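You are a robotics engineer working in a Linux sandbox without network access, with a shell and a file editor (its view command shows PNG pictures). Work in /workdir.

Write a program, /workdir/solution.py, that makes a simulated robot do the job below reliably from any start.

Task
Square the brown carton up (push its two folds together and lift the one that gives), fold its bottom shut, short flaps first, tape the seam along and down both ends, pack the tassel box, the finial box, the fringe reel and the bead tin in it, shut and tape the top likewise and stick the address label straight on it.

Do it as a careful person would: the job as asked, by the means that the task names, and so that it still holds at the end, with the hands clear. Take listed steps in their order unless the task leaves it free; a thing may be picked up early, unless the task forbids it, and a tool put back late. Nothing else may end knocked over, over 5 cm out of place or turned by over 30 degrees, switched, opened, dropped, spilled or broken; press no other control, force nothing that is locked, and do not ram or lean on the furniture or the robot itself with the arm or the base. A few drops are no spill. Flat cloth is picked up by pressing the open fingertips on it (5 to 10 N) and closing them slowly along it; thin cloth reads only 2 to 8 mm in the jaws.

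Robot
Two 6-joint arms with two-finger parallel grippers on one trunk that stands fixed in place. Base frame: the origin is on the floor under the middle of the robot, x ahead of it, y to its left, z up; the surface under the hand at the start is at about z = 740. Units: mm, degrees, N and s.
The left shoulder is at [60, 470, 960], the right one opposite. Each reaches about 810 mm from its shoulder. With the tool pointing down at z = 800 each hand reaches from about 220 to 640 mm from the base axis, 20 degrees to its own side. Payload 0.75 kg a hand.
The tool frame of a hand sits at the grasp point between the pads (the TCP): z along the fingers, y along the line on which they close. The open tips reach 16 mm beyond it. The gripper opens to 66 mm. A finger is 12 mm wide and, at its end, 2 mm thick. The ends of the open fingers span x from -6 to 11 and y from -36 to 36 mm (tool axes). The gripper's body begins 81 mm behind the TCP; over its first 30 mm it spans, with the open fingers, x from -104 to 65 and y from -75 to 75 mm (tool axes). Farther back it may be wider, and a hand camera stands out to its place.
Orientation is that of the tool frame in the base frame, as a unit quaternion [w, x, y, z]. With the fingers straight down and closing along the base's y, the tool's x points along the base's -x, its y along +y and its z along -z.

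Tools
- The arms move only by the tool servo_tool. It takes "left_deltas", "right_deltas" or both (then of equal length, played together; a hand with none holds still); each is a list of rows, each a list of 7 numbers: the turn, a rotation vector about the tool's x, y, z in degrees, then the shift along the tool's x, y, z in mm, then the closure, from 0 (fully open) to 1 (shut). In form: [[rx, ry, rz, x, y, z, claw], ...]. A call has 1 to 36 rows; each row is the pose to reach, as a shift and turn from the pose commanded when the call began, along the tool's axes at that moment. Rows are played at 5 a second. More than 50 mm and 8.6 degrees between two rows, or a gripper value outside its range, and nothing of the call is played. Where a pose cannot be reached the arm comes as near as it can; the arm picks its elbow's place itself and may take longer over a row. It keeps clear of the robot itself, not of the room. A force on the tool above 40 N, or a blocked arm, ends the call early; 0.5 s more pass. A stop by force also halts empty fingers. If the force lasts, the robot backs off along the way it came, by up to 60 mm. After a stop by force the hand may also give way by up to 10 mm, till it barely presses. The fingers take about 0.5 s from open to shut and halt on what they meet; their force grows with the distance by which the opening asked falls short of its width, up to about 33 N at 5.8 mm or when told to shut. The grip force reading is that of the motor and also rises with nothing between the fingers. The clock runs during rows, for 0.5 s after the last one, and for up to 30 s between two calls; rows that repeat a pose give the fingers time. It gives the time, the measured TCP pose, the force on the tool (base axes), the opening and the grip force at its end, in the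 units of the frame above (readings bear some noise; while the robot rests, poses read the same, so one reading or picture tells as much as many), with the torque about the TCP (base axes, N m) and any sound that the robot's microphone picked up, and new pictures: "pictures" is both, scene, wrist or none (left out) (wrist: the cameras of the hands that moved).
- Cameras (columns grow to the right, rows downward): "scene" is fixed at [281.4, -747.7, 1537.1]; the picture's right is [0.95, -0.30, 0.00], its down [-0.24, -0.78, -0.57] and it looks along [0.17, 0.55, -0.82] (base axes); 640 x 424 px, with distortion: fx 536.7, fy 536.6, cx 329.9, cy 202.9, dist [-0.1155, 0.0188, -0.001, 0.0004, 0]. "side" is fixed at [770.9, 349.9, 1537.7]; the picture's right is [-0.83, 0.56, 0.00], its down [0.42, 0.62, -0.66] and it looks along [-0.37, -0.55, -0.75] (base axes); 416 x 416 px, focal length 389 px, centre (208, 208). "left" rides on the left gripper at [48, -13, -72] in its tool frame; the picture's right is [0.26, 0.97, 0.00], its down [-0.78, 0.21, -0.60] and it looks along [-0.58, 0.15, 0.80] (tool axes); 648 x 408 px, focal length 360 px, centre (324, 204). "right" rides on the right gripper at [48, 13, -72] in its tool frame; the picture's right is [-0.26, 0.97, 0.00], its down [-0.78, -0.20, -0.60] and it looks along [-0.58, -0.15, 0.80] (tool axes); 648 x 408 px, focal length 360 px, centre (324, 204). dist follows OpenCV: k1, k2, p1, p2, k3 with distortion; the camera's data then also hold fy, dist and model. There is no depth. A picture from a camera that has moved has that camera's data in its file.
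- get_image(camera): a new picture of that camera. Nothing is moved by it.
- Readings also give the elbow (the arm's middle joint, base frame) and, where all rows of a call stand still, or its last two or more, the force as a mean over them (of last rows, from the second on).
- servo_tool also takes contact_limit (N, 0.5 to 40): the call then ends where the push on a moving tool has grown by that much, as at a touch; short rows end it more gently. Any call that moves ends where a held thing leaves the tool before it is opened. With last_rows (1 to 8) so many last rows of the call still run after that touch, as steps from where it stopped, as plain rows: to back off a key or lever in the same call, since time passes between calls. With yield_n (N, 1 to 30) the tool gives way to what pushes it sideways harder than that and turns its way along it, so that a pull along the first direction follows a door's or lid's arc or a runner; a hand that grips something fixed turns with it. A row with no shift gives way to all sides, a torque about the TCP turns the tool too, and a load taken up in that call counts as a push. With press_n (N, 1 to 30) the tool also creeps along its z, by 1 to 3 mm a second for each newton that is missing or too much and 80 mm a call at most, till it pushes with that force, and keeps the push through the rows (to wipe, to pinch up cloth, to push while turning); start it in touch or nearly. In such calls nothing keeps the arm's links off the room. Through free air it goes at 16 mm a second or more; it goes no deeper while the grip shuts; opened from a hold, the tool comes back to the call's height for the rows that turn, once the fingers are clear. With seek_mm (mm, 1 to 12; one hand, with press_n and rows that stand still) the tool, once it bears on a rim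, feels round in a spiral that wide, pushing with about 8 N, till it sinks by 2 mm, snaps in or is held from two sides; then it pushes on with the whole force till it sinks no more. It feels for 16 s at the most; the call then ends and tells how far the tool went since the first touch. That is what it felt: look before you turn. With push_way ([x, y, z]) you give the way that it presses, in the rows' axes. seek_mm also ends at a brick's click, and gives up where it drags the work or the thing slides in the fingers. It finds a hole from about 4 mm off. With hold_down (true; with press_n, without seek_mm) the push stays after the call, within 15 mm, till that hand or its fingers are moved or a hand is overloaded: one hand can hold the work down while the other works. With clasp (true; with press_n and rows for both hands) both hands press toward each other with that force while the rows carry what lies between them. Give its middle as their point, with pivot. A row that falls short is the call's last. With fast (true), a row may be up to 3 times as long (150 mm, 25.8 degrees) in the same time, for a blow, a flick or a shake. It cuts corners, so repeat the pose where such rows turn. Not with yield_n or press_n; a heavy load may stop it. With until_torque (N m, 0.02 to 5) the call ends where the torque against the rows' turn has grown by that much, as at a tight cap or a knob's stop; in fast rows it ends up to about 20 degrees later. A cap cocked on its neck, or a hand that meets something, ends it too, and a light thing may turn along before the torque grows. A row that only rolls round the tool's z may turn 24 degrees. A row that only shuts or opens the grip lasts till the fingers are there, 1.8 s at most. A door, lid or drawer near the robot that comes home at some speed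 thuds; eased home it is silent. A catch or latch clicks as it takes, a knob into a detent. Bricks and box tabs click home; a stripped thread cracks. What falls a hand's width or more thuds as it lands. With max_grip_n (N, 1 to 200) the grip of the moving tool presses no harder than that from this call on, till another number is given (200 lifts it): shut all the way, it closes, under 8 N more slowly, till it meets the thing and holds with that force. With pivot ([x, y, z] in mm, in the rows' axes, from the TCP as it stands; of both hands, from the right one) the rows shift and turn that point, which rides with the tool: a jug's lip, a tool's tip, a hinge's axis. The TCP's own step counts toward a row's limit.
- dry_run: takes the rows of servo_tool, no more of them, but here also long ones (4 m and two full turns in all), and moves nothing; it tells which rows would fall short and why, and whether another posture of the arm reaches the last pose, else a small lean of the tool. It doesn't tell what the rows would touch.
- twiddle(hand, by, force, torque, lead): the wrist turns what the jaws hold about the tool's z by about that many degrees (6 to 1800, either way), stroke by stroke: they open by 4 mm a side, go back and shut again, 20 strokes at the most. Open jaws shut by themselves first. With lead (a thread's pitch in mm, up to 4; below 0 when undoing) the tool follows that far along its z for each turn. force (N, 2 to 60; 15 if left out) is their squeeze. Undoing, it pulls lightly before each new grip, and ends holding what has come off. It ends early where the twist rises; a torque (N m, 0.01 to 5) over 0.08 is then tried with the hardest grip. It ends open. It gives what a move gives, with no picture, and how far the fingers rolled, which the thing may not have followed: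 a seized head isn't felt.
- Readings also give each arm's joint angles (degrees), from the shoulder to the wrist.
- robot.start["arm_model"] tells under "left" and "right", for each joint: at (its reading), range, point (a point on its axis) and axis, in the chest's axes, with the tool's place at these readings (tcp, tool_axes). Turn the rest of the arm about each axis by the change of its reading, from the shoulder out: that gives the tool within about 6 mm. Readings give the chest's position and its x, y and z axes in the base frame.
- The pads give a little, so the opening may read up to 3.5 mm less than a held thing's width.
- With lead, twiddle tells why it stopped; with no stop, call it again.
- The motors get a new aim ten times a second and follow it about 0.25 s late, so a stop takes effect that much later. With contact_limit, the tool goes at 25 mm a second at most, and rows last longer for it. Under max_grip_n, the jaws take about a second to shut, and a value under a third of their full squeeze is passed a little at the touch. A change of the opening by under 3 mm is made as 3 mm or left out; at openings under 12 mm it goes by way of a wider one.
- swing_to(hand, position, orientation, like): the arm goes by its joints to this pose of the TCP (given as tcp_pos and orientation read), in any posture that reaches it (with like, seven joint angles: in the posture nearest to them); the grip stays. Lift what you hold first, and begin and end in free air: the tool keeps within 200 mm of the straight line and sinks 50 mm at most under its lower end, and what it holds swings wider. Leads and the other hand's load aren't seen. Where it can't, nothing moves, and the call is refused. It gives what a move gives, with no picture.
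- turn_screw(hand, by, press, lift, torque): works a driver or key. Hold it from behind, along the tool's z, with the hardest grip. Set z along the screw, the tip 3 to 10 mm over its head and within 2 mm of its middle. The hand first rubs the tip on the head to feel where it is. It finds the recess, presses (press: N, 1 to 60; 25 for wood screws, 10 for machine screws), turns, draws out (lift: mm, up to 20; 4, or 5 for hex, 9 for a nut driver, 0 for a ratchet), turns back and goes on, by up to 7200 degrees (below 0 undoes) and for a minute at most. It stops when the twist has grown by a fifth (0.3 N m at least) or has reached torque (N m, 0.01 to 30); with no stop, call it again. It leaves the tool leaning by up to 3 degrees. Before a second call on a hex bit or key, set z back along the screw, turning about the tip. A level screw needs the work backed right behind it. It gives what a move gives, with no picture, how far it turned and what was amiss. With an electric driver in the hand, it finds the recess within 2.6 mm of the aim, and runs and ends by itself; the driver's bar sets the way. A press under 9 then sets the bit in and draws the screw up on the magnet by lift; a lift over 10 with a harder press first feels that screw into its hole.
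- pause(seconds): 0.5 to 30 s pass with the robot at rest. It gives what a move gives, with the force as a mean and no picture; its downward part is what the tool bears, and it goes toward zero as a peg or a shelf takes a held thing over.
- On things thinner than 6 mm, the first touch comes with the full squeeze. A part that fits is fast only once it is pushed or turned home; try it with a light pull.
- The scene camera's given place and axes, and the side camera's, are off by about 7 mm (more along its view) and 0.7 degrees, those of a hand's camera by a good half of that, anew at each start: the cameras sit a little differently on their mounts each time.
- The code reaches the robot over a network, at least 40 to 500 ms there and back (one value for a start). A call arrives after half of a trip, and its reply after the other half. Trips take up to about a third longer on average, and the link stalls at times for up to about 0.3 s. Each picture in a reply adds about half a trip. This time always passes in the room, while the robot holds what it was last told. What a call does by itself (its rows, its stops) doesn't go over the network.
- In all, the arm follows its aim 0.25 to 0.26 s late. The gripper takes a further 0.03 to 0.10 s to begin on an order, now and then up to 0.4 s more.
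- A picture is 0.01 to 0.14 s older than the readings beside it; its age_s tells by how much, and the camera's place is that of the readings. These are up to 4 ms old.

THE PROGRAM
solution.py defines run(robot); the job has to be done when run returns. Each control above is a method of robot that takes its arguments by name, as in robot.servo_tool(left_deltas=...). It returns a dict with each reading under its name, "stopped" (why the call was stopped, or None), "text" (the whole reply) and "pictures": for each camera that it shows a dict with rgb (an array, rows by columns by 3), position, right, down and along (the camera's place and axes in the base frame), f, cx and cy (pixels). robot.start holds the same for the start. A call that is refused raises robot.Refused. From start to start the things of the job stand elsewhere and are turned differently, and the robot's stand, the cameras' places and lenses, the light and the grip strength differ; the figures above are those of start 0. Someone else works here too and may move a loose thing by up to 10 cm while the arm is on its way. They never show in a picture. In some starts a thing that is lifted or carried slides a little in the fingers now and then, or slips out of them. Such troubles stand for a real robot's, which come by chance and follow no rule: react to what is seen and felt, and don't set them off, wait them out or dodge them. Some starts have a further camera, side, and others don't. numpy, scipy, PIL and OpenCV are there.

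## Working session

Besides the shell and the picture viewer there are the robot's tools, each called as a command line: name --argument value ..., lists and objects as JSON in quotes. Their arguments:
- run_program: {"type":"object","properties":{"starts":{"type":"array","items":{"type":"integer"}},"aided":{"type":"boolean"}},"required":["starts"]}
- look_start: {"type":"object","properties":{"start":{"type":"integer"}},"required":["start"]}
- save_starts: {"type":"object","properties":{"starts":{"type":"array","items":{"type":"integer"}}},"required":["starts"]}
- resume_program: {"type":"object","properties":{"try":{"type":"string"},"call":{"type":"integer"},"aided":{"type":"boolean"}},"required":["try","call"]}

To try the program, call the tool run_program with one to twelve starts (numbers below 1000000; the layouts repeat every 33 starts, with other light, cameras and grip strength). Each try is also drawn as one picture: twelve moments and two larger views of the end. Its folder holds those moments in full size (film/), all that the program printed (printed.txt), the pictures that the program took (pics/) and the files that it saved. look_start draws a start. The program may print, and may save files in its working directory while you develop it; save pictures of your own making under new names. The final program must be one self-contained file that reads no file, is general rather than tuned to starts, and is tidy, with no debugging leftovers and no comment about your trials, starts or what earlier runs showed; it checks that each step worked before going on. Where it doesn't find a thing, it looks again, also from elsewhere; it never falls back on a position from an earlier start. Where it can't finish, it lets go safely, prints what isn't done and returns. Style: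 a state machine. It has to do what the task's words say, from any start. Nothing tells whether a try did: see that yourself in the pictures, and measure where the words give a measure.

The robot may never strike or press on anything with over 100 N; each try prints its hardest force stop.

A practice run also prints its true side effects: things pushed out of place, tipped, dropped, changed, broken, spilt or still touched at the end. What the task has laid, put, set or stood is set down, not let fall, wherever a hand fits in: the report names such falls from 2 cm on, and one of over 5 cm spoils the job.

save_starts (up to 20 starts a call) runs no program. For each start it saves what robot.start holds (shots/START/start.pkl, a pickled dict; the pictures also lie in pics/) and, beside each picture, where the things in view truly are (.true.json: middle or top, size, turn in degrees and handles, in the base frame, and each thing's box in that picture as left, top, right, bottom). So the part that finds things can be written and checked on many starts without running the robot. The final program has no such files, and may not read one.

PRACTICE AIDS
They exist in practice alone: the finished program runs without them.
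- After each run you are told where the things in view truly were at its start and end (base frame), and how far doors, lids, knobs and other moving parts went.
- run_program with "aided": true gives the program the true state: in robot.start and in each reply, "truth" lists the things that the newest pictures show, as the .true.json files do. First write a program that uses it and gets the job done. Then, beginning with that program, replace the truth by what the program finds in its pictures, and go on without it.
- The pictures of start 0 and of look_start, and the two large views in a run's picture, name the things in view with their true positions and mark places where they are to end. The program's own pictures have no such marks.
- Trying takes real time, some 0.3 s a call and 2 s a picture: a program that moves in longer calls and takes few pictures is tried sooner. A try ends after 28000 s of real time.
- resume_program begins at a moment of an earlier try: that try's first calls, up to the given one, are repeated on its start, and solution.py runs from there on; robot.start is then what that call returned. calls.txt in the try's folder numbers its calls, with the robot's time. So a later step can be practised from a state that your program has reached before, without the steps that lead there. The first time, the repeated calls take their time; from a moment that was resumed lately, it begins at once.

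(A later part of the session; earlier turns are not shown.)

run_program --starts '[117,118,119,120,121,122,123,124,125,126,127,128]'

```text
start 117: the program ran to its end; ended at 864 s after 346 calls; force stops 0; side effects: none; picture: runs/086_start117/film.png
truly, at the start (base frame, mm): brown carton middle [435.0, -115.0, 742.0], turned -90.0 degrees; tassel box middle [305.0, 103.0, 755.0], turned 164.0 degrees; brown carton inside top [390.0, -115.0, 828.0], turned -90.0 degrees; finial box middle [437.0, 223.0, 757.0], turned -154.0 degrees; fringe reel middle [431.0, 52.0, 759.0], turned 13.0 degrees; bead tin middle [343.0, 252.0, 757.0], turned -142.0 degrees; address label middle [540.0, 130.0, 815.0], turned -90.0 degrees; brown carton left bottom flap middle [345.0, -80.0, 749.0], turned to 0.0 degrees (shut 90.0, open 0.0); brown carton front bottom flap middle [341.0, -115.0, 742.0], turned to 0.0 degrees (shut 90.0, open 0.0); brown carton left wall middle [435.0, -80.0, 749.0], turned to 2.0 degrees (shut 90.0, open 0.0); label feeder middle [566.0, 130.0, 777.0], turned -90.0 degrees; brown carton back bottom flap middle [341.0, -285.0, 752.0], turned to 0.0 degrees (shut 90.0, open 0.0); brown carton back wall middle [435.0, -285.0, 752.0], turned to 178.0 degrees (shut 90.0, open 0.0); brown carton left top flap middle [525.0, -80.0, 749.0], turned to 0.0 degrees (shut 90.0, open 0.0); brown carton front top flap middle [529.0, -115.0, 742.0], turned to 0.0 degrees (shut 90.0, open 0.0); brown carton right bottom flap middle [345.0, -320.0, 745.0], turned to -0.0 degrees (shut 90.0, open 0.0)
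truly, at the end (base frame, mm): brown carton middle [454.0, -93.0, 792.0], turned -43.0 degrees; tassel box middle [421.0, -129.0, 762.0], turned 133.0 degrees; brown carton inside top [394.0, -156.0, 748.0], turned -43.0 degrees; finial box middle [367.0, -185.0, 763.0], turned 136.0 degrees; fringe reel middle [430.0, -120.0, 796.0], turned 6.0 degrees; bead tin middle [365.0, -182.0, 797.0], turned -111.0 degrees; address label middle [412.0, -117.0, 845.0], turned -133.0 degrees; brown carton right top flap middle [450.0, -208.0, 839.0], turned to 90.0 degrees (shut 90.0, open 0.0); red tape gun middle [462.0, -534.0, 769.0], turned 4.0 degrees; brown carton back top flap middle [361.0, -185.0, 843.0], turned to 90.3 degrees (shut 90.0, open 0.0); brown carton back wall middle [331.0, -216.0, 792.0], turned to 88.6 degrees (shut 90.0, open 0.0); brown carton right wall middle [481.0, -239.0, 792.0], turned to 91.4 degrees (shut 90.0, open 0.0); label feeder middle [566.0, 130.0, 777.0], turned -90.0 degrees; brown carton front top flap middle [424.0, -125.0, 843.0], turned to 90.3 degrees (shut 90.0, open 0.0); brown carton left top flap middle [335.0, -102.0, 838.0], turned to 91.4 degrees (shut 90.0, open 0.0); brown carton back bottom flap middle [361.0, -185.0, 742.0], turned to 90.0 degrees (shut 90.0, open 0.0)
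truly, parts that move: brown carton left bottom flap turns from 90 (shut) to 0 (open) degrees: 0 at the start, 0 to 167.5 on the way, 89.7 at the end; brown carton front bottom flap turns from 90 (shut) to 0 (open) degrees: 0 at the start, 0 to 90.3 on the way, 90 at the end; brown carton left wall turns from 90 (shut) to 0 (open) degrees: 2 at the start, 2 to 135 on the way, 91.4 at the end; brown carton back bottom flap turns from 90 (shut) to 0 (open) degrees: 0 at the start, 0 to 90.3 on the way, 90 at the end; brown carton back wall turns from 90 (shut) to 0 (open) degrees: 178 at the start, 45 to 178 on the way, 88.6 at the end; brown carton left top flap turns from 90 (shut) to 0 (open) degrees: 0 at the start, 0 to 167.1 on the way, 91.4 at the end; brown carton front top flap turns from 90 (shut) to 0 (open) degrees: 0 at the start, 0 to 90.3 on the way, 90.3 at the end; brown carton right bottom flap turns from 90 (shut) to 0 (open) degrees: -0 at the start, -0 to 158.7 on the way, 89.7 at the end
The job is done.

start 118: the program ran to its end; ended at 1193 s after 444 calls; force stops 0; side effects: none; picture: runs/086_start118/film.png
truly, at the start (base frame, mm): brown carton middle [414.0, -144.0, 742.0], turned -70.0 degrees; tassel box middle [308.0, 151.0, 755.0], turned 73.0 degrees; brown carton inside top [372.0, -159.0, 828.0], turned -70.0 degrees; finial box middle [297.0, 273.0, 757.0], turned 95.0 degrees; fringe reel middle [405.0, 111.0, 759.0], turned 97.0 degrees; bead tin middle [457.0, 207.0, 757.0], turned -106.0 degrees; address label middle [568.0, 132.0, 815.0], turned -108.0 degrees; brown carton left bottom flap middle [318.0, -141.0, 749.0], turned to 0.0 degrees (shut 90.0, open 0.0); brown carton front bottom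 flap middle [326.0, -176.0, 742.0], turned to 0.0 degrees (shut 90.0, open 0.0); brown carton left wall middle [402.0, -111.0, 749.0], turned to 2.0 degrees (shut 90.0, open 0.0); brown carton left top flap middle [487.0, -80.0, 749.0], turned to 0.0 degrees (shut 90.0, open 0.0); brown carton front top flap middle [503.0, -112.0, 742.0], turned to 0.0 degrees (shut 90.0, open 0.0); brown carton back bottom flap middle [384.0, -335.0, 752.0], turned to 0.0 degrees (shut 90.0, open 0.0); brown carton back wall middle [472.0, -303.0, 752.0], turned to 178.0 degrees (shut 90.0, open 0.0); brown carton right bottom flap middle [400.0, -367.0, 745.0], turned to -0.0 degrees (shut 90.0, open 0.0); brown carton right wall middle [485.0, -336.0, 745.0], turned to 2.0 degrees (shut 90.0, open 0.0)
truly, at the end (base frame, mm): brown carton middle [441.0, -103.0, 792.0], turned -49.0 degrees; tassel box middle [412.0, -131.0, 762.0], turned 127.0 degrees; brown carton inside top [375.0, -160.0, 748.0], turned -49.0 degrees; finial box middle [345.0, -186.0, 763.0], turned 131.0 degrees; fringe reel middle [413.0, -131.0, 796.0], turned 142.0 degrees; bead tin middle [343.0, -180.0, 797.0], turned -121.0 degrees; address label middle [394.0, -126.0, 845.0], turned -139.0 degrees; red tape gun middle [440.0, -533.0, 769.0], turned 4.0 degrees; brown carton right top flap middle [427.0, -219.0, 838.0], turned to 91.9 degrees (shut 90.0, open 0.0); brown carton back top flap middle [342.0, -188.0, 843.0], turned to 90.3 degrees (shut 90.0, open 0.0); brown carton right wall middle [455.0, -251.0, 792.0], turned to 90.2 degrees (shut 90.0, open 0.0); brown carton back wall middle [309.0, -216.0, 792.0], turned to 89.8 degrees (shut 90.0, open 0.0); brown carton front top flap middle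 [408.0, -131.0, 843.0], turned to 90.4 degrees (shut 90.0, open 0.0); label feeder middle [593.0, 124.0, 777.0], turned -108.0 degrees; brown carton left top flap middle [323.0, -100.0, 837.0], turned to 92.5 degrees (shut 90.0, open 0.0); brown carton back bottom flap middle [342.0, -188.0, 742.0], turned to 90.0 degrees (shut 90.0, open 0.0)
truly, parts that move: brown carton left bottom flap turns from 90 (shut) to 0 (open) degrees: 0 at the start, 0 to 167.7 on the way, 89.7 at the end; brown carton front bottom flap turns from 90 (shut) to 0 (open) degrees: 0 at the start, -0.3 to 90.4 on the way, 90 at the end; brown carton left wall turns from 90 (shut) to 0 (open) degrees: 2 at the start, 2 to 135 on the way, 90.2 at the end; brown carton left top flap turns from 90 (shut) to 0 (open) degrees: 0 at the start, 0 to 167.5 on the way, 92.5 at the end; brown carton front top flap turns from 90 (shut) to 0 (open) degrees: 0 at the start, 0 to 90.4 on the way, 90.4 at the end; brown carton back bottom flap turns from 90 (shut) to 0 (open) degrees: 0 at the start, -0.2 to 90.4 on the way, 90 at the end; brown carton back wall turns from 90 (shut) to 0 (open) degrees: 178 at the start, 45 to 178 on the way, 89.8 at the end; brown carton right bottom flap turns from 90 (shut) to 0 (open) degrees: -0 at the start, -0 to 158.4 on the way, 89.7 at the end
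pack: the left hand has lost what it held
The job is done.

start 119: the program ran to its end; ended at 922 s after 396 calls; force stops 0; side effects: none; picture: runs/086_start119/film.png
truly, at the start (base frame, mm): brown carton middle [394.0, -109.0, 742.0], turned -94.0 degrees; tassel box middle [310.0, 131.0, 755.0], turned 99.0 degrees; brown carton inside top [349.0, -106.0, 828.0], turned -94.0 degrees; finial box middle [355.0, 305.0, 757.0], turned 37.0 degrees; fringe reel middle [401.0, 106.0, 759.0], turned -123.0 degrees; bead tin middle [222.0, 140.0, 757.0], turned 108.0 degrees; address label middle [522.0, 163.0, 815.0], turned -76.0 degrees; brown carton left bottom flap middle [306.0, -68.0, 749.0], turned to 0.0 degrees (shut 90.0, open 0.0); brown carton front bottom flap middle [300.0, -103.0, 742.0], turned to 0.0 degrees (shut 90.0, open 0.0); brown carton left wall middle [396.0, -73.0, 749.0], turned to 2.0 degrees (shut 90.0, open 0.0); brown carton left top flap middle [485.0, -79.0, 749.0], turned to 0.0 degrees (shut 90.0, open 0.0); brown carton front top flap middle [487.0, -114.0, 742.0], turned to 0.0 degrees (shut 90.0, open 0.0); brown carton back bottom flap middle [290.0, -272.0, 752.0], turned to 0.0 degrees (shut 90.0, open 0.0); brown carton back wall middle [383.0, -278.0, 752.0], turned to 178.0 degrees (shut 90.0, open 0.0); brown carton right bottom flap middle [291.0, -308.0, 745.0], turned to -0.0 degrees (shut 90.0, open 0.0); brown carton right wall middle [381.0, -313.0, 745.0], turned to 2.0 degrees (shut 90.0, open 0.0)
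truly, at the end (base frame, mm): brown carton middle [441.0, -82.0, 792.0], turned -44.0 degrees; tassel box middle [411.0, -116.0, 762.0], turned 131.0 degrees; brown carton inside top [381.0, -144.0, 748.0], turned -44.0 degrees; finial box middle [355.0, -169.0, 764.0], turned -45.0 degrees; fringe reel middle [409.0, -113.0, 796.0], turned 115.0 degrees; bead tin middle [349.0, -169.0, 799.0], turned -128.0 degrees; address label middle [397.0, -111.0, 845.0], turned -135.0 degrees; red tape gun middle [412.0, -496.0, 769.0], turned 26.0 degrees; brown carton right top flap middle [436.0, -197.0, 839.0], turned to 90.0 degrees (shut 90.0, open 0.0); brown carton back top flap middle [347.0, -173.0, 843.0], turned to 90.3 degrees (shut 90.0, open 0.0); label feeder middle [548.0, 170.0, 777.0], turned -76.0 degrees; brown carton right wall middle [466.0, -228.0, 792.0], turned to 91.3 degrees (shut 90.0, open 0.0); brown carton back wall middle [317.0, -204.0, 792.0], turned to 88.7 degrees (shut 90.0, open 0.0); brown carton front top flap middle [411.0, -113.0, 843.0], turned to 90.3 degrees (shut 90.0, open 0.0); brown carton left top flap middle [322.0, -89.0, 838.0], turned to 91.4 degrees (shut 90.0, open 0.0)
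truly, parts that move: brown carton left bottom flap turns from 90 (shut) to 0 (open) degrees: 0 at the start, 0 to 167.3 on the way, 89.7 at the end; brown carton front bottom flap turns from 90 (shut) to 0 (open) degrees: 0 at the start, 0 to 90.3 on the way, 90 at the end; brown carton left wall turns from 90 (shut) to 0 (open) degrees: 2 at the start, 2 to 135 on the way, 91.3 at the end; brown carton left top flap turns from 90 (shut) to 0 (open) degrees: 0 at the start, 0 to 166.9 on the way, 91.4 at the end; brown carton front top flap turns from 90 (shut) to 0 (open) degrees: 0 at the start, 0 to 90.3 on the way, 90.3 at the end; brown carton back bottom flap turns from 90 (shut) to 0 (open) degrees: 0 at the start, 0 to 90.3 on the way, 90 at the end; brown carton back wall turns from 90 (shut) to 0 (open) degrees: 178 at the start, 45 to 178 on the way, 88.7 at the end; brown carton right bottom flap turns from 90 (shut) to 0 (open) degrees: -0 at the start, -0 to 158.9 on the way, 89.7 at the end
put_gun_back: the right hand has lost what it held
put_gun_back: the right hand has lost what it held
The job is done.

start 120: the program ran to its end; ended at 830 s after 344 calls; force stops 0; side effects: none; picture: runs/086_start120/film.png
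truly, at the start (base frame, mm): brown carton middle [438.0, -93.0, 742.0], turned -85.0 degrees; tassel box middle [400.0, 104.0, 755.0], turned -61.0 degrees; brown carton inside top [394.0, -97.0, 828.0], turned -85.0 degrees; finial box middle [382.0, 303.0, 757.0], turned -83.0 degrees; fringe reel middle [528.0, 102.0, 759.0], turned -174.0 degrees; bead tin middle [487.0, 220.0, 757.0], turned 124.0 degrees; address label middle [598.0, 219.0, 815.0], turned -76.0 degrees; brown carton left bottom flap middle [345.0, -66.0, 749.0], turned to 0.0 degrees (shut 90.0, open 0.0); brown carton front bottom flap middle [345.0, -102.0, 742.0], turned to 0.0 degrees (shut 90.0, open 0.0); brown carton left wall middle [435.0, -58.0, 749.0], turned to 2.0 degrees (shut 90.0, open 0.0); brown carton back bottom flap middle [361.0, -271.0, 752.0], turned to 0.0 degrees (shut 90.0, open 0.0); brown carton back wall middle [454.0, -262.0, 752.0], turned to 178.0 degrees (shut 90.0, open 0.0); brown carton left top flap middle [524.0, -50.0, 749.0], turned to 0.0 degrees (shut 90.0, open 0.0); brown carton right bottom flap middle [368.0, -306.0, 745.0], turned to -0.0 degrees (shut 90.0, open 0.0); brown carton front top flap middle [532.0, -84.0, 742.0], turned to 0.0 degrees (shut 90.0, open 0.0); label feeder middle [624.0, 225.0, 777.0], turned -76.0 degrees
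truly, at the end (base frame, mm): brown carton middle [449.0, -94.0, 792.0], turned -49.0 degrees; tassel box middle [419.0, -122.0, 762.0], turned -53.0 degrees; brown carton inside top [384.0, -151.0, 748.0], turned -49.0 degrees; fringe reel middle [418.0, -123.0, 796.0], turned 169.0 degrees; bead tin middle [354.0, -175.0, 799.0], turned 101.0 degrees; address label middle [406.0, -114.0, 845.0], turned -140.0 degrees; brown carton right top flap middle [435.0, -208.0, 839.0], turned to 90.1 degrees (shut 90.0, open 0.0); brown carton back top flap middle [348.0, -176.0, 843.0], turned to 90.3 degrees (shut 90.0, open 0.0); brown carton right wall middle [462.0, -242.0, 792.0], turned to 91.5 degrees (shut 90.0, open 0.0); brown carton back wall middle [315.0, -205.0, 792.0], turned to 88.5 degrees (shut 90.0, open 0.0); red tape gun middle [543.0, -460.0, 769.0], turned 13.0 degrees; label feeder middle [624.0, 225.0, 777.0], turned -76.0 degrees; brown carton front top flap middle [417.0, -123.0, 843.0], turned to 90.3 degrees (shut 90.0, open 0.0); brown carton left top flap middle [330.0, -91.0, 838.0], turned to 91.6 degrees (shut 90.0, open 0.0); brown carton back bottom flap middle [348.0, -176.0, 742.0], turned to 90.0 degrees (shut 90.0, open 0.0)
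truly, parts that move: brown carton left bottom flap turns from 90 (shut) to 0 (open) degrees: 0 at the start, 0 to 167.9 on the way, 89.7 at the end; brown carton front bottom flap turns from 90 (shut) to 0 (open) degrees: 0 at the start, 0 to 90.3 on the way, 90 at the end; brown carton left wall turns from 90 (shut) to 0 (open) degrees: 2 at the start, 2 to 135 on the way, 91.5 at the end; brown carton back bottom flap turns from 90 (shut) to 0 (open) degrees: 0 at the start, 0 to 90.3 on the way, 90 at the end; brown carton back wall turns from 90 (shut) to 0 (open) degrees: 178 at the start, 45 to 178 on the way, 88.5 at the end; brown carton left top flap turns from 90 (shut) to 0 (open) degrees: 0 at the start, 0 to 167.9 on the way, 91.6 at the end; brown carton right bottom flap turns from 90 (shut) to 0 (open) degrees: -0 at the start, -0 to 159.7 on the way, 89.7 at the end; brown carton front top flap turns from 90 (shut) to 0 (open) degrees: 0 at the start, 0 to 90.3 on the way, 90.3 at the end
The job is done.

start 121: the program ran to its end; ended at 897 s after 373 calls; force stops 0; side effects: none; picture: runs/086_start121/film.png
truly, at the start (base frame, mm): brown carton middle [488.0, -203.0, 742.0], turned -90.0 degrees; tassel box middle [344.0, 185.0, 755.0], turned -87.0 degrees; brown carton inside top [444.0, -203.0, 828.0], turned -90.0 degrees; finial box middle [306.0, -26.0, 757.0], turned -134.0 degrees; fringe reel middle [427.0, 154.0, 759.0], turned 146.0 degrees; bead tin middle [440.0, -11.0, 757.0], turned -25.0 degrees; address label middle [552.0, 68.0, 815.0], turned -64.0 degrees; brown carton left bottom flap middle [398.0, -168.0, 749.0], turned to 0.0 degrees (shut 90.0, open 0.0); brown carton front bottom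 flap middle [394.0, -204.0, 742.0], turned to 0.0 degrees (shut 90.0, open 0.0); brown carton left wall middle [488.0, -168.0, 749.0], turned to 2.0 degrees (shut 90.0, open 0.0); brown carton back bottom flap middle [395.0, -373.0, 752.0], turned to 0.0 degrees (shut 90.0, open 0.0); brown carton right bottom flap middle [399.0, -409.0, 745.0], turned to -0.0 degrees (shut 90.0, open 0.0); brown carton back wall middle [489.0, -373.0, 752.0], turned to 178.0 degrees (shut 90.0, open 0.0); label feeder middle [575.0, 79.0, 777.0], turned -64.0 degrees; brown carton left top flap middle [578.0, -168.0, 749.0], turned to 0.0 degrees (shut 90.0, open 0.0); brown carton front top flap middle [582.0, -203.0, 742.0], turned to 0.0 degrees (shut 90.0, open 0.0)
truly, at the end (base frame, mm): brown carton middle [454.0, -142.0, 792.0], turned -49.0 degrees; tassel box middle [420.0, -171.0, 762.0], turned -50.0 degrees; brown carton inside top [389.0, -199.0, 748.0], turned -49.0 degrees; finial box middle [362.0, -224.0, 763.0], turned -47.0 degrees; fringe reel middle [425.0, -163.0, 796.0], turned 150.0 degrees; bead tin middle [359.0, -219.0, 797.0], turned -30.0 degrees; address label middle [412.0, -162.0, 845.0], turned -139.0 degrees; red tape gun middle [444.0, -559.0, 769.0], turned -10.0 degrees; brown carton right top flap middle [440.0, -256.0, 839.0], turned to 90.0 degrees (shut 90.0, open 0.0); brown carton back top flap middle [353.0, -225.0, 843.0], turned to 90.2 degrees (shut 90.0, open 0.0); brown carton right wall middle [468.0, -290.0, 792.0], turned to 91.4 degrees (shut 90.0, open 0.0); brown carton back wall middle [321.0, -253.0, 792.0], turned to 88.6 degrees (shut 90.0, open 0.0); brown carton front top flap middle [422.0, -171.0, 843.0], turned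 to 90.3 degrees (shut 90.0, open 0.0); brown carton left top flap middle [335.0, -139.0, 838.0], turned to 91.1 degrees (shut 90.0, open 0.0); label feeder middle [575.0, 79.0, 777.0], turned -64.0 degrees; brown carton back bottom flap middle [353.0, -225.0, 742.0], turned to 90.0 degrees (shut 90.0, open 0.0)
truly, parts that move: brown carton left bottom flap turns from 90 (shut) to 0 (open) degrees: 0 at the start, 0 to 167.1 on the way, 89.7 at the end; brown carton front bottom flap turns from 90 (shut) to 0 (open) degrees: 0 at the start, -0.1 to 90.3 on the way, 90 at the end; brown carton left wall turns from 90 (shut) to 0 (open) degrees: 2 at the start, 2 to 135 on the way, 91.4 at the end; brown carton back bottom flap turns from 90 (shut) to 0 (open) degrees: 0 at the start, 0 to 90.3 on the way, 90 at the end; brown carton right bottom flap turns from 90 (shut) to 0 (open) degrees: -0 at the start, -0.2 to 159.3 on the way, 89.7 at the end; brown carton back wall turns from 90 (shut) to 0 (open) degrees: 178 at the start, 45 to 178 on the way, 88.6 at the end; brown carton left top flap turns from 90 (shut) to 0 (open) degrees: 0 at the start, 0 to 166.9 on the way, 91.1 at the end; brown carton front top flap turns from 90 (shut) to 0 (open) degrees: 0 at the start, 0 to 90.3 on the way, 90.3 at the end
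The job is done.

start 122: the program ran to its end; ended at 848 s after 369 calls; force stops 0; side effects: none; picture: runs/086_start122/film.png
truly, at the start (base frame, mm): tassel box middle [335.0, -30.0, 755.0], turned -139.0 degrees; brown carton inside top [457.0, -227.0, 828.0], turned -117.0 degrees; finial box middle [332.0, 206.0, 757.0], turned 67.0 degrees; fringe reel middle [471.0, -45.0, 759.0], turned -34.0 degrees; bead tin middle [544.0, 176.0, 757.0], turned 83.0 degrees; address label middle [597.0, 9.0, 815.0], turned -109.0 degrees; brown carton back wall middle [420.0, -398.0, 752.0], turned to 178.0 degrees (shut 90.0, open 0.0); brown carton back top flap middle [504.0, -441.0, 752.0], turned to 0.0 degrees (shut 90.0, open 0.0); brown carton right wall middle [404.0, -430.0, 745.0], turned to 2.0 degrees (shut 90.0, open 0.0); brown carton back bottom flap middle [336.0, -356.0, 752.0], turned to 0.0 degrees (shut 90.0, open 0.0); brown carton right top flap middle [485.0, -470.0, 745.0], turned to -0.0 degrees (shut 90.0, open 0.0); brown carton right bottom flap middle [324.0, -389.0, 745.0], turned to -0.0 degrees (shut 90.0, open 0.0); brown carton front top flap middle [580.0, -289.0, 742.0], turned to 0.0 degrees (shut 90.0, open 0.0); brown carton left wall middle [512.0, -215.0, 749.0], turned to 2.0 degrees (shut 90.0, open 0.0); brown carton front bottom flap middle [413.0, -204.0, 742.0], turned to 0.0 degrees (shut 90.0, open 0.0); brown carton left top flap middle [593.0, -256.0, 749.0], turned to 0.0 degrees (shut 90.0, open 0.0)
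truly, at the end (base frame, mm): brown carton middle [454.0, -92.0, 792.0], turned -43.0 degrees; tassel box middle [416.0, -127.0, 762.0], turned -43.0 degrees; brown carton inside top [395.0, -156.0, 748.0], turned -43.0 degrees; finial box middle [366.0, -180.0, 763.0], turned -47.0 degrees; fringe reel middle [425.0, -116.0, 796.0], turned -1.0 degrees; bead tin middle [367.0, -182.0, 797.0], turned 66.0 degrees; address label middle [411.0, -118.0, 845.0], turned -133.0 degrees; brown carton right top flap middle [452.0, -207.0, 839.0], turned to 90.0 degrees (shut 90.0, open 0.0); brown carton back top flap middle [362.0, -185.0, 843.0], turned to 90.3 degrees (shut 90.0, open 0.0); brown carton back wall middle [333.0, -216.0, 792.0], turned to 88.6 degrees (shut 90.0, open 0.0); brown carton right wall middle [483.0, -237.0, 792.0], turned to 91.4 degrees (shut 90.0, open 0.0); brown carton front top flap middle [425.0, -124.0, 843.0], turned to 90.3 degrees (shut 90.0, open 0.0); red tape gun middle [500.0, -672.0, 769.0], turned 11.0 degrees; brown carton left top flap middle [335.0, -102.0, 838.0], turned to 91.5 degrees (shut 90.0, open 0.0); brown carton back bottom flap middle [362.0, -185.0, 742.0], turned to 90.0 degrees (shut 90.0, open 0.0)
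truly, parts that move: brown carton back wall turns from 90 (shut) to 0 (open) degrees: 178 at the start, 45 to 178 on the way, 88.6 at the end; brown carton back top flap turns from 90 (shut) to 0 (open) degrees: 0 at the start, -5.1 to 90.3 on the way, 90.3 at the end; brown carton right wall turns from 90 (shut) to 0 (open) degrees: 2 at the start, 2 to 135 on the way, 91.4 at the end; brown carton back bottom flap turns from 90 (shut) to 0 (open) degrees: 0 at the start, 0 to 90.3 on the way, 90 at the end; brown carton right top flap turns from 90 (shut) to 0 (open) degrees: -0 at the start, -0 to 159.3 on the way, 90 at the end; brown carton right bottom flap turns from 90 (shut) to 0 (open) degrees: -0 at the start, -0 to 159.3 on the way, 89.7 at the end; brown carton front top flap turns from 90 (shut) to 0 (open) degrees: 0 at the start, -0.2 to 90.3 on the way, 90.3 at the end; brown carton left wall turns from 90 (shut) to 0 (open) degrees: 2 at the start, 2 to 135 on the way, 91.4 at the end
The job is done.

start 123: the program ran to its end; ended at 1020 s after 382 calls; force stops 0; side effects: none; picture: runs/086_start123/film.png
truly, at the start (base frame, mm): brown carton middle [428.0, -124.0, 742.0], turned -53.0 degrees; tassel box middle [323.0, 69.0, 755.0], turned -7.0 degrees; brown carton inside top [392.0, -151.0, 828.0], turned -53.0 degrees; finial box middle [342.0, 225.0, 757.0], turned -44.0 degrees; fringe reel middle [454.0, 134.0, 759.0], turned 110.0 degrees; bead tin middle [508.0, 231.0, 757.0], turned 77.0 degrees; address label middle [566.0, 109.0, 815.0], turned -112.0 degrees; brown carton left bottom flap middle [334.0, -150.0, 749.0], turned to 0.0 degrees (shut 90.0, open 0.0); brown carton front bottom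 flap middle [352.0, -180.0, 742.0], turned to 0.0 degrees (shut 90.0, open 0.0); brown carton left wall middle [407.0, -96.0, 749.0], turned to 2.0 degrees (shut 90.0, open 0.0); brown carton back bottom flap middle [454.0, -317.0, 752.0], turned to 0.0 degrees (shut 90.0, open 0.0); label feeder middle [590.0, 99.0, 777.0], turned -112.0 degrees; brown carton back wall middle [529.0, -260.0, 752.0], turned to 178.0 degrees (shut 90.0, open 0.0); brown carton right bottom flap middle [478.0, -342.0, 745.0], turned to -0.0 degrees (shut 90.0, open 0.0); brown carton left top flap middle [479.0, -42.0, 749.0], turned to 0.0 degrees (shut 90.0, open 0.0); brown carton front top flap middle [503.0, -68.0, 742.0], turned to 0.0 degrees (shut 90.0, open 0.0)
truly, at the end (base frame, mm): brown carton middle [452.0, -95.0, 792.0], turned -43.0 degrees; tassel box middle [420.0, -134.0, 762.0], turned -45.0 degrees; brown carton inside top [392.0, -158.0, 748.0], turned -43.0 degrees; finial box middle [366.0, -185.0, 763.0], turned -43.0 degrees; fringe reel middle [426.0, -124.0, 796.0], turned 120.0 degrees; bead tin middle [363.0, -182.0, 797.0], turned 64.0 degrees; address label middle [411.0, -117.0, 845.0], turned -133.0 degrees; brown carton right top flap middle [448.0, -209.0, 839.0], turned to 90.0 degrees (shut 90.0, open 0.0); brown carton back top flap middle [358.0, -185.0, 843.0], turned to 90.3 degrees (shut 90.0, open 0.0); red tape gun middle [504.0, -503.0, 769.0], turned 11.0 degrees; brown carton back wall middle [328.0, -217.0, 792.0], turned to 88.0 degrees (shut 90.0, open 0.0); brown carton right wall middle [478.0, -240.0, 792.0], turned to 92.0 degrees (shut 90.0, open 0.0); brown carton front top flap middle [422.0, -126.0, 843.0], turned to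 90.3 degrees (shut 90.0, open 0.0); brown carton left top flap middle [332.0, -103.0, 837.0], turned to 92.7 degrees (shut 90.0, open 0.0); brown carton back bottom flap middle [358.0, -185.0, 742.0], turned to 90.0 degrees (shut 90.0, open 0.0)
truly, parts that move: brown carton left bottom flap turns from 90 (shut) to 0 (open) degrees: 0 at the start, 0 to 167.6 on the way, 89.7 at the end; brown carton front bottom flap turns from 90 (shut) to 0 (open) degrees: 0 at the start, 0 to 90.3 on the way, 90 at the end; brown carton left wall turns from 90 (shut) to 0 (open) degrees: 2 at the start, 2 to 135 on the way, 92 at the end; brown carton back bottom flap turns from 90 (shut) to 0 (open) degrees: 0 at the start, 0 to 90.3 on the way, 90 at the end; brown carton back wall turns from 90 (shut) to 0 (open) degrees: 178 at the start, 45 to 178 on the way, 88 at the end; brown carton right bottom flap turns from 90 (shut) to 0 (open) degrees: -0 at the start, -0 to 159.5 on the way, 89.7 at the end; brown carton left top flap turns from 90 (shut) to 0 (open) degrees: 0 at the start, 0 to 168 on the way, 92.7 at the end; brown carton front top flap turns from 90 (shut) to 0 (open) degrees: 0 at the start, 0 to 90.3 on the way, 90.3 at the end
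make_room: the left hand has lost what it held
make_room: something lies where the tassel box is to go
The job is done.

start 124: the program ran to its end; ended at 900 s after 363 calls; force stops 0; side effects: none; picture: runs/086_start124/film.png
truly, at the start (base frame, mm): brown carton middle [499.0, -219.0, 742.0], turned -82.0 degrees; tassel box middle [427.0, -44.0, 755.0], turned 4.0 degrees; brown carton inside top [455.0, -225.0, 828.0], turned -82.0 degrees; finial box middle [363.0, 68.0, 757.0], turned -5.0 degrees; fringe reel middle [467.0, 58.0, 759.0], turned -42.0 degrees; bead tin middle [448.0, 163.0, 757.0], turned 58.0 degrees; address label middle [568.0, 107.0, 815.0], turned -94.0 degrees; brown carton front bottom flap middle [406.0, -231.0, 742.0], turned to 0.0 degrees (shut 90.0, open 0.0); brown carton left bottom flap middle [405.0, -196.0, 749.0], turned to 0.0 degrees (shut 90.0, open 0.0); brown carton back bottom flap middle [429.0, -400.0, 752.0], turned to 0.0 degrees (shut 90.0, open 0.0); brown carton left wall middle [495.0, -184.0, 749.0], turned to 2.0 degrees (shut 90.0, open 0.0); brown carton back wall middle [522.0, -387.0, 752.0], turned to 178.0 degrees (shut 90.0, open 0.0); brown carton right bottom flap middle [437.0, -434.0, 745.0], turned to -0.0 degrees (shut 90.0, open 0.0); brown carton right wall middle [526.0, -422.0, 745.0], turned to 2.0 degrees (shut 90.0, open 0.0); brown carton front top flap middle [592.0, -206.0, 742.0], turned to 0.0 degrees (shut 90.0, open 0.0); brown carton left top flap middle [584.0, -172.0, 749.0], turned to 0.0 degrees (shut 90.0, open 0.0)
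truly, at the end (base frame, mm): brown carton middle [447.0, -94.0, 792.0], turned -44.0 degrees; tassel box middle [409.0, -129.0, 762.0], turned 137.0 degrees; brown carton inside top [387.0, -156.0, 748.0], turned -44.0 degrees; finial box middle [359.0, -184.0, 763.0], turned -42.0 degrees; fringe reel middle [417.0, -122.0, 796.0], turned -40.0 degrees; address label middle [403.0, -117.0, 845.0], turned -133.0 degrees; brown carton right top flap middle [443.0, -208.0, 839.0], turned to 90.0 degrees (shut 90.0, open 0.0); brown carton back top flap middle [353.0, -185.0, 843.0], turned to 90.3 degrees (shut 90.0, open 0.0); brown carton back wall middle [323.0, -216.0, 792.0], turned to 88.4 degrees (shut 90.0, open 0.0); brown carton right wall middle [473.0, -239.0, 792.0], turned to 91.6 degrees (shut 90.0, open 0.0); brown carton front top flap middle [417.0, -125.0, 843.0], turned to 90.3 degrees (shut 90.0, open 0.0); brown carton left top flap middle [327.0, -101.0, 838.0], turned to 91.6 degrees (shut 90.0, open 0.0); brown carton back bottom flap middle [353.0, -185.0, 742.0], turned to 90.0 degrees (shut 90.0, open 0.0)
truly, parts that move: brown carton front bottom flap turns from 90 (shut) to 0 (open) degrees: 0 at the start, 0 to 90.3 on the way, 90 at the end; brown carton left bottom flap turns from 90 (shut) to 0 (open) degrees: 0 at the start, 0 to 167.5 on the way, 89.7 at the end; brown carton back bottom flap turns from 90 (shut) to 0 (open) degrees: 0 at the start, 0 to 90.3 on the way, 90 at the end; brown carton left wall turns from 90 (shut) to 0 (open) degrees: 2 at the start, 2 to 135 on the way, 91.6 at the end; brown carton back wall turns from 90 (shut) to 0 (open) degrees: 178 at the start, 45 to 178 on the way, 88.4 at the end;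 brown carton right bottom flap turns from 90 (shut) to 0 (open) degrees: -0 at the start, -0 to 159.3 on the way, 89.7 at the end; brown carton right wall turns from 90 (shut) to 0 (open) degrees: 2 at the start, 2 to 135 on the way, 91.6 at the end; brown carton front top flap turns from 90 (shut) to 0 (open) degrees: 0 at the start, 0 to 90.3 on the way, 90.3 at the end
The job is done.

start 125: the program ran to its end; ended at 866 s after 348 calls; force stops 0; side effects: none; picture: runs/086_start125/film.png
truly, at the start (base frame, mm): brown carton middle [427.0, -145.0, 742.0], turned -72.0 degrees; tassel box middle [332.0, 132.0, 755.0], turned 83.0 degrees; brown carton inside top [385.0, -159.0, 828.0], turned -72.0 degrees; finial box middle [415.0, 180.0, 757.0], turned -78.0 degrees; fringe reel middle [423.0, 72.0, 759.0], turned -78.0 degrees; bead tin middle [374.0, 295.0, 757.0], turned -62.0 degrees; address label middle [576.0, 162.0, 815.0], turned -78.0 degrees; brown carton left bottom flap middle [331.0, -139.0, 749.0], turned to 0.0 degrees (shut 90.0, open 0.0); brown carton front bottom flap middle [338.0, -174.0, 742.0], turned to 0.0 degrees (shut 90.0, open 0.0); brown carton left wall middle [416.0, -112.0, 749.0], turned to 2.0 degrees (shut 90.0, open 0.0); label feeder middle [601.0, 167.0, 777.0], turned -78.0 degrees; brown carton left top flap middle [502.0, -84.0, 749.0], turned to 0.0 degrees (shut 90.0, open 0.0); brown carton back bottom flap middle [390.0, -336.0, 752.0], turned to 0.0 degrees (shut 90.0, open 0.0); brown carton back wall middle [479.0, -307.0, 752.0], turned to 178.0 degrees (shut 90.0, open 0.0); brown carton front top flap middle [516.0, -117.0, 742.0], turned to 0.0 degrees (shut 90.0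, open 0.0); brown carton right bottom flap middle [404.0, -368.0, 745.0], turned to -0.0 degrees (shut 90.0, open 0.0)
truly, at the end (base frame, mm): brown carton middle [458.0, -92.0, 792.0], turned -42.0 degrees; tassel box middle [424.0, -125.0, 762.0], turned 139.0 degrees; brown carton inside top [400.0, -157.0, 748.0], turned -42.0 degrees; finial box middle [373.0, -184.0, 763.0], turned 136.0 degrees; fringe reel middle [433.0, -120.0, 796.0], turned -75.0 degrees; address label middle [415.0, -120.0, 845.0], turned -131.0 degrees; brown carton right top flap middle [457.0, -207.0, 839.0], turned to 90.0 degrees (shut 90.0, open 0.0); brown carton back top flap middle [367.0, -187.0, 843.0], turned to 90.3 degrees (shut 90.0, open 0.0); brown carton back wall middle [339.0, -219.0, 792.0], turned to 88.6 degrees (shut 90.0, open 0.0); brown carton right wall middle [489.0, -237.0, 792.0], turned to 91.4 degrees (shut 90.0, open 0.0); red tape gun middle [581.0, -534.0, 769.0], turned 15.0 degrees; label feeder middle [601.0, 167.0, 777.0], turned -78.0 degrees; brown carton front top flap middle [429.0, -124.0, 843.0], turned to 90.3 degrees (shut 90.0, open 0.0); brown carton left top flap middle [339.0, -104.0, 838.0], turned to 91.3 degrees (shut 90.0, open 0.0); brown carton right bottom flap middle [457.0, -207.0, 745.0], turned to 89.7 degrees (shut 90.0, open 0.0); brown carton back bottom flap middle [367.0, -187.0, 742.0], turned to 90.0 degrees (shut 90.0, open 0.0)
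truly, parts that move: brown carton left bottom flap turns from 90 (shut) to 0 (open) degrees: 0 at the start, 0 to 167.6 on the way, 89.7 at the end; brown carton front bottom flap turns from 90 (shut) to 0 (open) degrees: 0 at the start, 0 to 90.3 on the way, 90 at the end; brown carton left wall turns from 90 (shut) to 0 (open) degrees: 2 at the start, 2 to 135 on the way, 91.4 at the end; brown carton left top flap turns from 90 (shut) to 0 (open) degrees: 0 at the start, 0 to 166.7 on the way, 91.3 at the end; brown carton back bottom flap turns from 90 (shut) to 0 (open) degrees: 0 at the start, 0 to 90.3 on the way, 90 at the end; brown carton back wall turns from 90 (shut) to 0 (open) degrees: 178 at the start, 45 to 178 on the way, 88.6 at the end; brown carton front top flap turns from 90 (shut) to 0 (open) degrees: 0 at the start, 0 to 90.3 on the way, 90.3 at the end; brown carton right bottom flap turns from 90 (shut) to 0 (open) degrees: -0 at the start, -0 to 159.1 on the way, 89.7 at the end
The job is done.

start 126: the program ran to its end; ended at 851 s after 337 calls; force stops 0; side effects: none; picture: runs/086_start126/film.png
truly, at the start (base frame, mm): brown carton middle [485.0, -65.0, 742.0], turned -90.0 degrees; tassel box middle [370.0, 140.0, 755.0], turned -2.0 degrees; brown carton inside top [440.0, -65.0, 828.0], turned -90.0 degrees; finial box middle [375.0, 242.0, 757.0], turned 161.0 degrees; fringe reel middle [391.0, 317.0, 759.0], turned 93.0 degrees; bead tin middle [496.0, 156.0, 757.0], turned -42.0 degrees; address label middle [590.0, 180.0, 815.0], turned -90.0 degrees; brown carton left bottom flap middle [395.0, -30.0, 749.0], turned to 0.0 degrees (shut 90.0, open 0.0); brown carton front bottom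 flap middle [391.0, -65.0, 742.0], turned to 0.0 degrees (shut 90.0, open 0.0); brown carton back bottom flap middle [391.0, -235.0, 752.0], turned to 0.0 degrees (shut 90.0, open 0.0); brown carton left wall middle [485.0, -30.0, 749.0], turned to 2.0 degrees (shut 90.0, open 0.0); brown carton right bottom flap middle [395.0, -270.0, 745.0], turned to -0.0 degrees (shut 90.0, open 0.0); brown carton back wall middle [485.0, -235.0, 752.0], turned to 178.0 degrees (shut 90.0, open 0.0); label feeder middle [616.0, 180.0, 777.0], turned -90.0 degrees; brown carton right wall middle [485.0, -270.0, 745.0], turned to 2.0 degrees (shut 90.0, open 0.0); brown carton left top flap middle [575.0, -30.0, 749.0], turned to 0.0 degrees (shut 90.0, open 0.0)
truly, at the end (base frame, mm): brown carton middle [460.0, -93.0, 792.0], turned -41.0 degrees; tassel box middle [433.0, -126.0, 762.0], turned -48.0 degrees; brown carton inside top [402.0, -158.0, 748.0], turned -41.0 degrees; finial box middle [377.0, -184.0, 763.0], turned 139.0 degrees; fringe reel middle [432.0, -123.0, 796.0], turned 32.0 degrees; bead tin middle [375.0, -185.0, 797.0], turned -69.0 degrees; address label middle [417.0, -120.0, 845.0], turned -131.0 degrees; brown carton back top flap middle [370.0, -187.0, 843.0], turned to 90.3 degrees (shut 90.0, open 0.0); brown carton right top flap middle [460.0, -207.0, 839.0], turned to 90.0 degrees (shut 90.0, open 0.0); red tape gun middle [515.0, -485.0, 769.0], turned 5.0 degrees; brown carton back wall middle [341.0, -219.0, 792.0], turned to 88.4 degrees (shut 90.0, open 0.0); brown carton right wall middle [492.0, -237.0, 792.0], turned to 91.6 degrees (shut 90.0, open 0.0); label feeder middle [616.0, 180.0, 777.0], turned -90.0 degrees; brown carton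 front top flap middle [431.0, -125.0, 843.0], turned to 90.3 degrees (shut 90.0, open 0.0); brown carton left top flap middle [341.0, -105.0, 838.0], turned to 91.8 degrees (shut 90.0, open 0.0); brown carton back bottom flap middle [370.0, -187.0, 742.0], turned to 90.0 degrees (shut 90.0, open 0.0)
truly, parts that move: brown carton left bottom flap turns from 90 (shut) to 0 (open) degrees: 0 at the start, 0 to 167.6 on the way, 89.7 at the end; brown carton front bottom flap turns from 90 (shut) to 0 (open) degrees: 0 at the start, 0 to 90.3 on the way, 90 at the end; brown carton back bottom flap turns from 90 (shut) to 0 (open) degrees: 0 at the start, 0 to 90.3 on the way, 90 at the end; brown carton left wall turns from 90 (shut) to 0 (open) degrees: 2 at the start, 2 to 135 on the way, 91.6 at the end; brown carton right bottom flap turns from 90 (shut) to 0 (open) degrees: -0 at the start, -0 to 159.5 on the way, 89.7 at the end; brown carton back wall turns from 90 (shut) to 0 (open) degrees: 178 at the start, 45 to 178 on the way, 88.4 at the end; brown carton right wall turns from 90 (shut) to 0 (open) degrees: 2 at the start, 2 to 135 on the way, 91.6 at the end; brown carton left top flap turns from 90 (shut) to 0 (open) degrees: 0 at the start, 0 to 167.5 on the way, 91.8 at the end
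The job is done.

start 127: the program ran to its end; ended at 989 s after 408 calls; force stops 0; side effects: none; picture: runs/086_start127/film.png
truly, at the start (base frame, mm): brown carton middle [403.0, -65.0, 742.0], turned -101.0 degrees; tassel box middle [431.0, 427.0, 755.0], turned -74.0 degrees; brown carton inside top [359.0, -56.0, 828.0], turned -101.0 degrees; finial box middle [323.0, 230.0, 757.0], turned 92.0 degrees; fringe reel middle [439.0, 157.0, 759.0], turned -64.0 degrees; bead tin middle [446.0, 307.0, 757.0], turned -159.0 degrees; address label middle [555.0, 230.0, 815.0], turned -110.0 degrees; brown carton left bottom flap middle [322.0, -12.0, 749.0], turned to 0.0 degrees (shut 90.0, open 0.0); brown carton front bottom flap middle [311.0, -46.0, 742.0], turned to 0.0 degrees (shut 90.0, open 0.0); label feeder middle [579.0, 222.0, 777.0], turned -110.0 degrees; brown carton left wall middle [410.0, -30.0, 749.0], turned to 2.0 degrees (shut 90.0, open 0.0); brown carton back bottom flap middle [277.0, -212.0, 752.0], turned to 0.0 degrees (shut 90.0, open 0.0); brown carton back wall middle [369.0, -231.0, 752.0], turned to 178.0 degrees (shut 90.0, open 0.0); brown carton left top flap middle [498.0, -48.0, 749.0], turned to 0.0 degrees (shut 90.0, open 0.0); brown carton right bottom flap middle [274.0, -247.0, 745.0], turned to -0.0 degrees (shut 90.0, open 0.0); brown carton front top flap middle [495.0, -83.0, 742.0], turned to 0.0 degrees (shut 90.0, open 0.0)
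truly, at the end (base frame, mm): brown carton middle [448.0, -81.0, 792.0], turned -45.0 degrees; tassel box middle [413.0, -113.0, 762.0], turned -46.0 degrees; brown carton inside top [386.0, -142.0, 748.0], turned -45.0 degrees; finial box middle [360.0, -171.0, 763.0], turned 135.0 degrees; fringe reel middle [413.0, -108.0, 796.0], turned -156.0 degrees; bead tin middle [354.0, -168.0, 797.0], turned 175.0 degrees; address label middle [404.0, -103.0, 845.0], turned -136.0 degrees; red tape gun middle [422.0, -457.0, 769.0], turned 4.0 degrees; brown carton right top flap middle [441.0, -196.0, 839.0], turned to 90.0 degrees (shut 90.0, open 0.0); brown carton back top flap middle [352.0, -170.0, 843.0], turned to 90.3 degrees (shut 90.0, open 0.0); label feeder middle [579.0, 222.0, 777.0], turned -110.0 degrees; brown carton right wall middle [471.0, -227.0, 792.0], turned to 91.4 degrees (shut 90.0, open 0.0); brown carton back wall middle [322.0, -201.0, 792.0], turned to 88.6 degrees (shut 90.0, open 0.0); brown carton front top flap middle [417.0, -112.0, 843.0], turned to 90.3 degrees (shut 90.0, open 0.0); brown carton left top flap middle [328.0, -86.0, 838.0], turned to 91.7 degrees (shut 90.0, open 0.0)
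truly, parts that move: brown carton left bottom flap turns from 90 (shut) to 0 (open) degrees: 0 at the start, 0 to 167.8 on the way, 89.7 at the end; brown carton front bottom flap turns from 90 (shut) to 0 (open) degrees: 0 at the start, 0 to 90.3 on the way, 90 at the end; brown carton left wall turns from 90 (shut) to 0 (open) degrees: 2 at the start, 2 to 135 on the way, 91.4 at the end; brown carton back bottom flap turns from 90 (shut) to 0 (open) degrees: 0 at the start, 0 to 90.3 on the way, 90 at the end; brown carton back wall turns from 90 (shut) to 0 (open) degrees: 178 at the start, 45 to 178 on the way, 88.6 at the end; brown carton left top flap turns from 90 (shut) to 0 (open) degrees: 0 at the start, 0 to 168.2 on the way, 91.7 at the end; brown carton right bottom flap turns from 90 (shut) to 0 (open) degrees: -0 at the start, -0 to 159.2 on the way, 89.7 at the end; brown carton front top flap turns from 90 (shut) to 0 (open) degrees: 0 at the start, 0 to 90.4 on the way, 90.3 at the end
tape: the right arm cannot reach [178. 105. 960.]
The job is done.

start 128: the program ran to its end; ended at 1172 s after 498 calls; force stops 0; side effects: none; picture: runs/086_start128/film.png
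truly, at the start (base frame, mm): brown carton middle [480.0, -251.0, 742.0], turned -94.0 degrees; tassel box middle [322.0, -16.0, 755.0], turned -108.0 degrees; brown carton inside top [435.0, -248.0, 828.0], turned -94.0 degrees; finial box middle [421.0, 93.0, 757.0], turned -32.0 degrees; fringe reel middle [488.0, -47.0, 759.0], turned -94.0 degrees; bead tin middle [423.0, 197.0, 757.0], turned -37.0 degrees; address label middle [516.0, 68.0, 815.0], turned -86.0 degrees; brown carton left bottom flap middle [392.0, -210.0, 749.0], turned to 0.0 degrees (shut 90.0, open 0.0); brown carton front bottom flap middle [386.0, -245.0, 742.0], turned to 0.0 degrees (shut 90.0, open 0.0); brown carton left wall middle [482.0, -216.0, 749.0], turned to 2.0 degrees (shut 90.0, open 0.0); brown carton back bottom flap middle [375.0, -414.0, 752.0], turned to 0.0 degrees (shut 90.0, open 0.0); label feeder middle [542.0, 70.0, 777.0], turned -86.0 degrees; brown carton back wall middle [469.0, -421.0, 752.0], turned to 178.0 degrees (shut 90.0, open 0.0); brown carton right bottom flap middle [376.0, -450.0, 745.0], turned to -0.0 degrees (shut 90.0, open 0.0); brown carton left top flap middle [572.0, -222.0, 749.0], turned to 0.0 degrees (shut 90.0, open 0.0); brown carton front top flap middle [573.0, -257.0, 742.0], turned to 0.0 degrees (shut 90.0, open 0.0)
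truly, at the end (base frame, mm): brown carton middle [450.0, -103.0, 792.0], turned -49.0 degrees; tassel box middle [413.0, -134.0, 762.0], turned -51.0 degrees; brown carton inside top [384.0, -160.0, 748.0], turned -49.0 degrees; finial box middle [354.0, -184.0, 763.0], turned -49.0 degrees; fringe reel middle [418.0, -128.0, 796.0], turned -154.0 degrees; bead tin middle [354.0, -182.0, 797.0], turned -57.0 degrees; address label middle [408.0, -123.0, 845.0], turned -139.0 degrees; brown carton right top flap middle [435.0, -217.0, 839.0], turned to 90.2 degrees (shut 90.0, open 0.0); brown carton back top flap middle [348.0, -185.0, 843.0], turned to 90.3 degrees (shut 90.0, open 0.0); brown carton right wall middle [462.0, -250.0, 792.0], turned to 91.3 degrees (shut 90.0, open 0.0); brown carton back wall middle [316.0, -213.0, 792.0], turned to 88.7 degrees (shut 90.0, open 0.0); brown carton front top flap middle [417.0, -131.0, 843.0], turned to 90.3 degrees (shut 90.0, open 0.0); brown carton right bottom flap middle [435.0, -217.0, 745.0], turned to 89.7 degrees (shut 90.0, open 0.0); label feeder middle [542.0, 70.0, 777.0], turned -86.0 degrees; brown carton left top flap middle [330.0, -99.0, 838.0], turned to 91.4 degrees (shut 90.0, open 0.0); brown carton back bottom flap middle [348.0, -185.0, 742.0], turned to 90.0 degrees (shut 90.0, open 0.0)
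truly, parts that move: brown carton left bottom flap turns from 90 (shut) to 0 (open) degrees: 0 at the start, 0 to 167.4 on the way, 89.7 at the end; brown carton front bottom flap turns from 90 (shut) to 0 (open) degrees: 0 at the start, 0 to 90.3 on the way, 90 at the end; brown carton left wall turns from 90 (shut) to 0 (open) degrees: 2 at the start, 2 to 135 on the way, 91.3 at the end; brown carton back bottom flap turns from 90 (shut) to 0 (open) degrees: 0 at the start, 0 to 90.3 on the way, 90 at the end; brown carton back wall turns from 90 (shut) to 0 (open) degrees: 178 at the start, 45 to 178 on the way, 88.7 at the end; brown carton right bottom flap turns from 90 (shut) to 0 (open) degrees: -0 at the start, -0 to 159 on the way, 89.7 at the end; brown carton left top flap turns from 90 (shut) to 0 (open) degrees: 0 at the start, 0 to 167.1 on the way, 91.4 at the end; brown carton front top flap turns from 90 (shut) to 0 (open) degrees: 0 at the start, -0.1 to 90.3 on the way, 90.3 at the end
tape: the right hand has lost what it held
The job is done.
```

```bash
cd /workdir
ls runs/086_start118 runs/086_start118/film; ls runs/086_start118/pics | wc -l; ls runs/086_start118/pics | grep png | tr '\n' ' ' | cut -c1-1500; sed -n 100,112p runs/086_start118/calls.txt | cut -c1-200; cat dev/t10.py
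```

```text
runs/086_start118:
calls.txt
film
film.png
pics
printed.txt
solution.py

runs/086_start118/film:
00_0s.png
01_41s.png
02_97s.png
03_141s.png
04_201s.png
05_300s.png
06_377s.png
07_526s.png
08_730s.png
09_902s.png
10_1062s.png
11_1193s.png
172
000_left.png 000_right.png 000_scene.png 000_side.png 005_left.png 006_right.png 008_left.png 009_right.png 012_left.png 013_right.png 016_left.png 017_right.png 020_left.png 021_right.png 024_left.png 025_right.png 028_left.png 029_right.png 033_left.png 046_left.png 060_left.png 062_left.png 073_left.png 074_right.png 086_left.png 087_right.png 100_left.png 101_right.png 108_left.png 109_right.png 119_left.png 120_right.png 132_right.png 134_right.png 139_right.png 181_left.png 182_right.png 184_right.png 189_right.png 191_right.png 195_right.png 236_left.png 237_right.png 239_right.png 244_right.png 246_right.png 250_right.png 291_left.png 292_right.png 295_right.png 303_left.png 304_right.png 311_left.png 312_right.png 316_left.png 317_right.png 320_left.png 331_left.png 332_right.png 334_left.png 345_left.png 346_right.png 348_left.png 358_left.png 359_right.png 362_left.png 372_left.png 373_right.png 375_left.png 386_left.png 387_right.png 393_left.png 394_right.png 403_left.png 404_right.png 418_right.png 420_right.png 424_right.png 427_right.png 464_left.png 465_right.png 468_right.png 470_left.png 480_right.png 492_left.png 493_right.png 
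100 279.3 s servo_tool
101 281.9 s servo_tool
102 286.8 s servo_tool
103 287.3 s get_image
104 291.1 s servo_tool
105 291.6 s get_image
106 300.2 s servo_tool
107 301.8 s servo_tool
108 303.9 s servo_tool
109 304.4 s get_image
110 305.9 s servo_tool
111 307.6 s servo_tool
112 309.0 s servo_tool
# t10.py RUN:call .. : the picture taken at a call, cropped about the right end wall
import sys,glob,json,cv2,numpy as np
exec(open('/workdir/dev/off.py').read())
rows=[]
for a in sys.argv[1:]:
    run,n=a.split(':'); n=int(n); S,sees=load_run(run); see=[s for s in sees if s[1]<=n and s[2]=='carton' and s[5] is not None][-1]; shots=[S[k] for k in see[3]]
    look=look_of(see[4][0]); t=locate(shots,[look],others_of(see),see[5][:3]); seam=seam_of(stance_of(look.up,*t.values[:4]))
    shots=shots+[S[n]]; e=LENGTH/2+CARD
    s=np.arange(-230,230.,.8)[None,:]+np.zeros((100,1)); y=np.linspace(40,-40,100)[:,None]+0*s
    P=seam(np.stack([np.clip(s,-e,e),y,CARD-np.maximum(np.abs(s)-e,0)],-1))
    ims=[(sh.colours(sh.project(P))[...,::-1]*255).astype(np.uint8) for sh in shots]
    best=lambda k:ims[int(np.argmax([unit(seam.inverse()(sh.camera().p)-(k*e,0,-25))[0]*k for sh in shots]))]
    im=np.hstack([best(-1)[:,:288],best(1)[:,288:]]); cv2.putText(im,a[4:],(200,12),0,.45,(255,255,255),1)
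    for z in (25,50):
        for k in (-1,1): c=int((230+k*(e+z))/.8); cv2.line(im,(c,0),(c,8),(0,255,0),1)
    rows.append(im)
if len(rows)%2: rows.append(rows[0]*0)
cv2.imwrite('/workdir/v/a.png',np.vstack([np.hstack(rows[i:i+2]) for i in range(0,len(rows),2)]))
```

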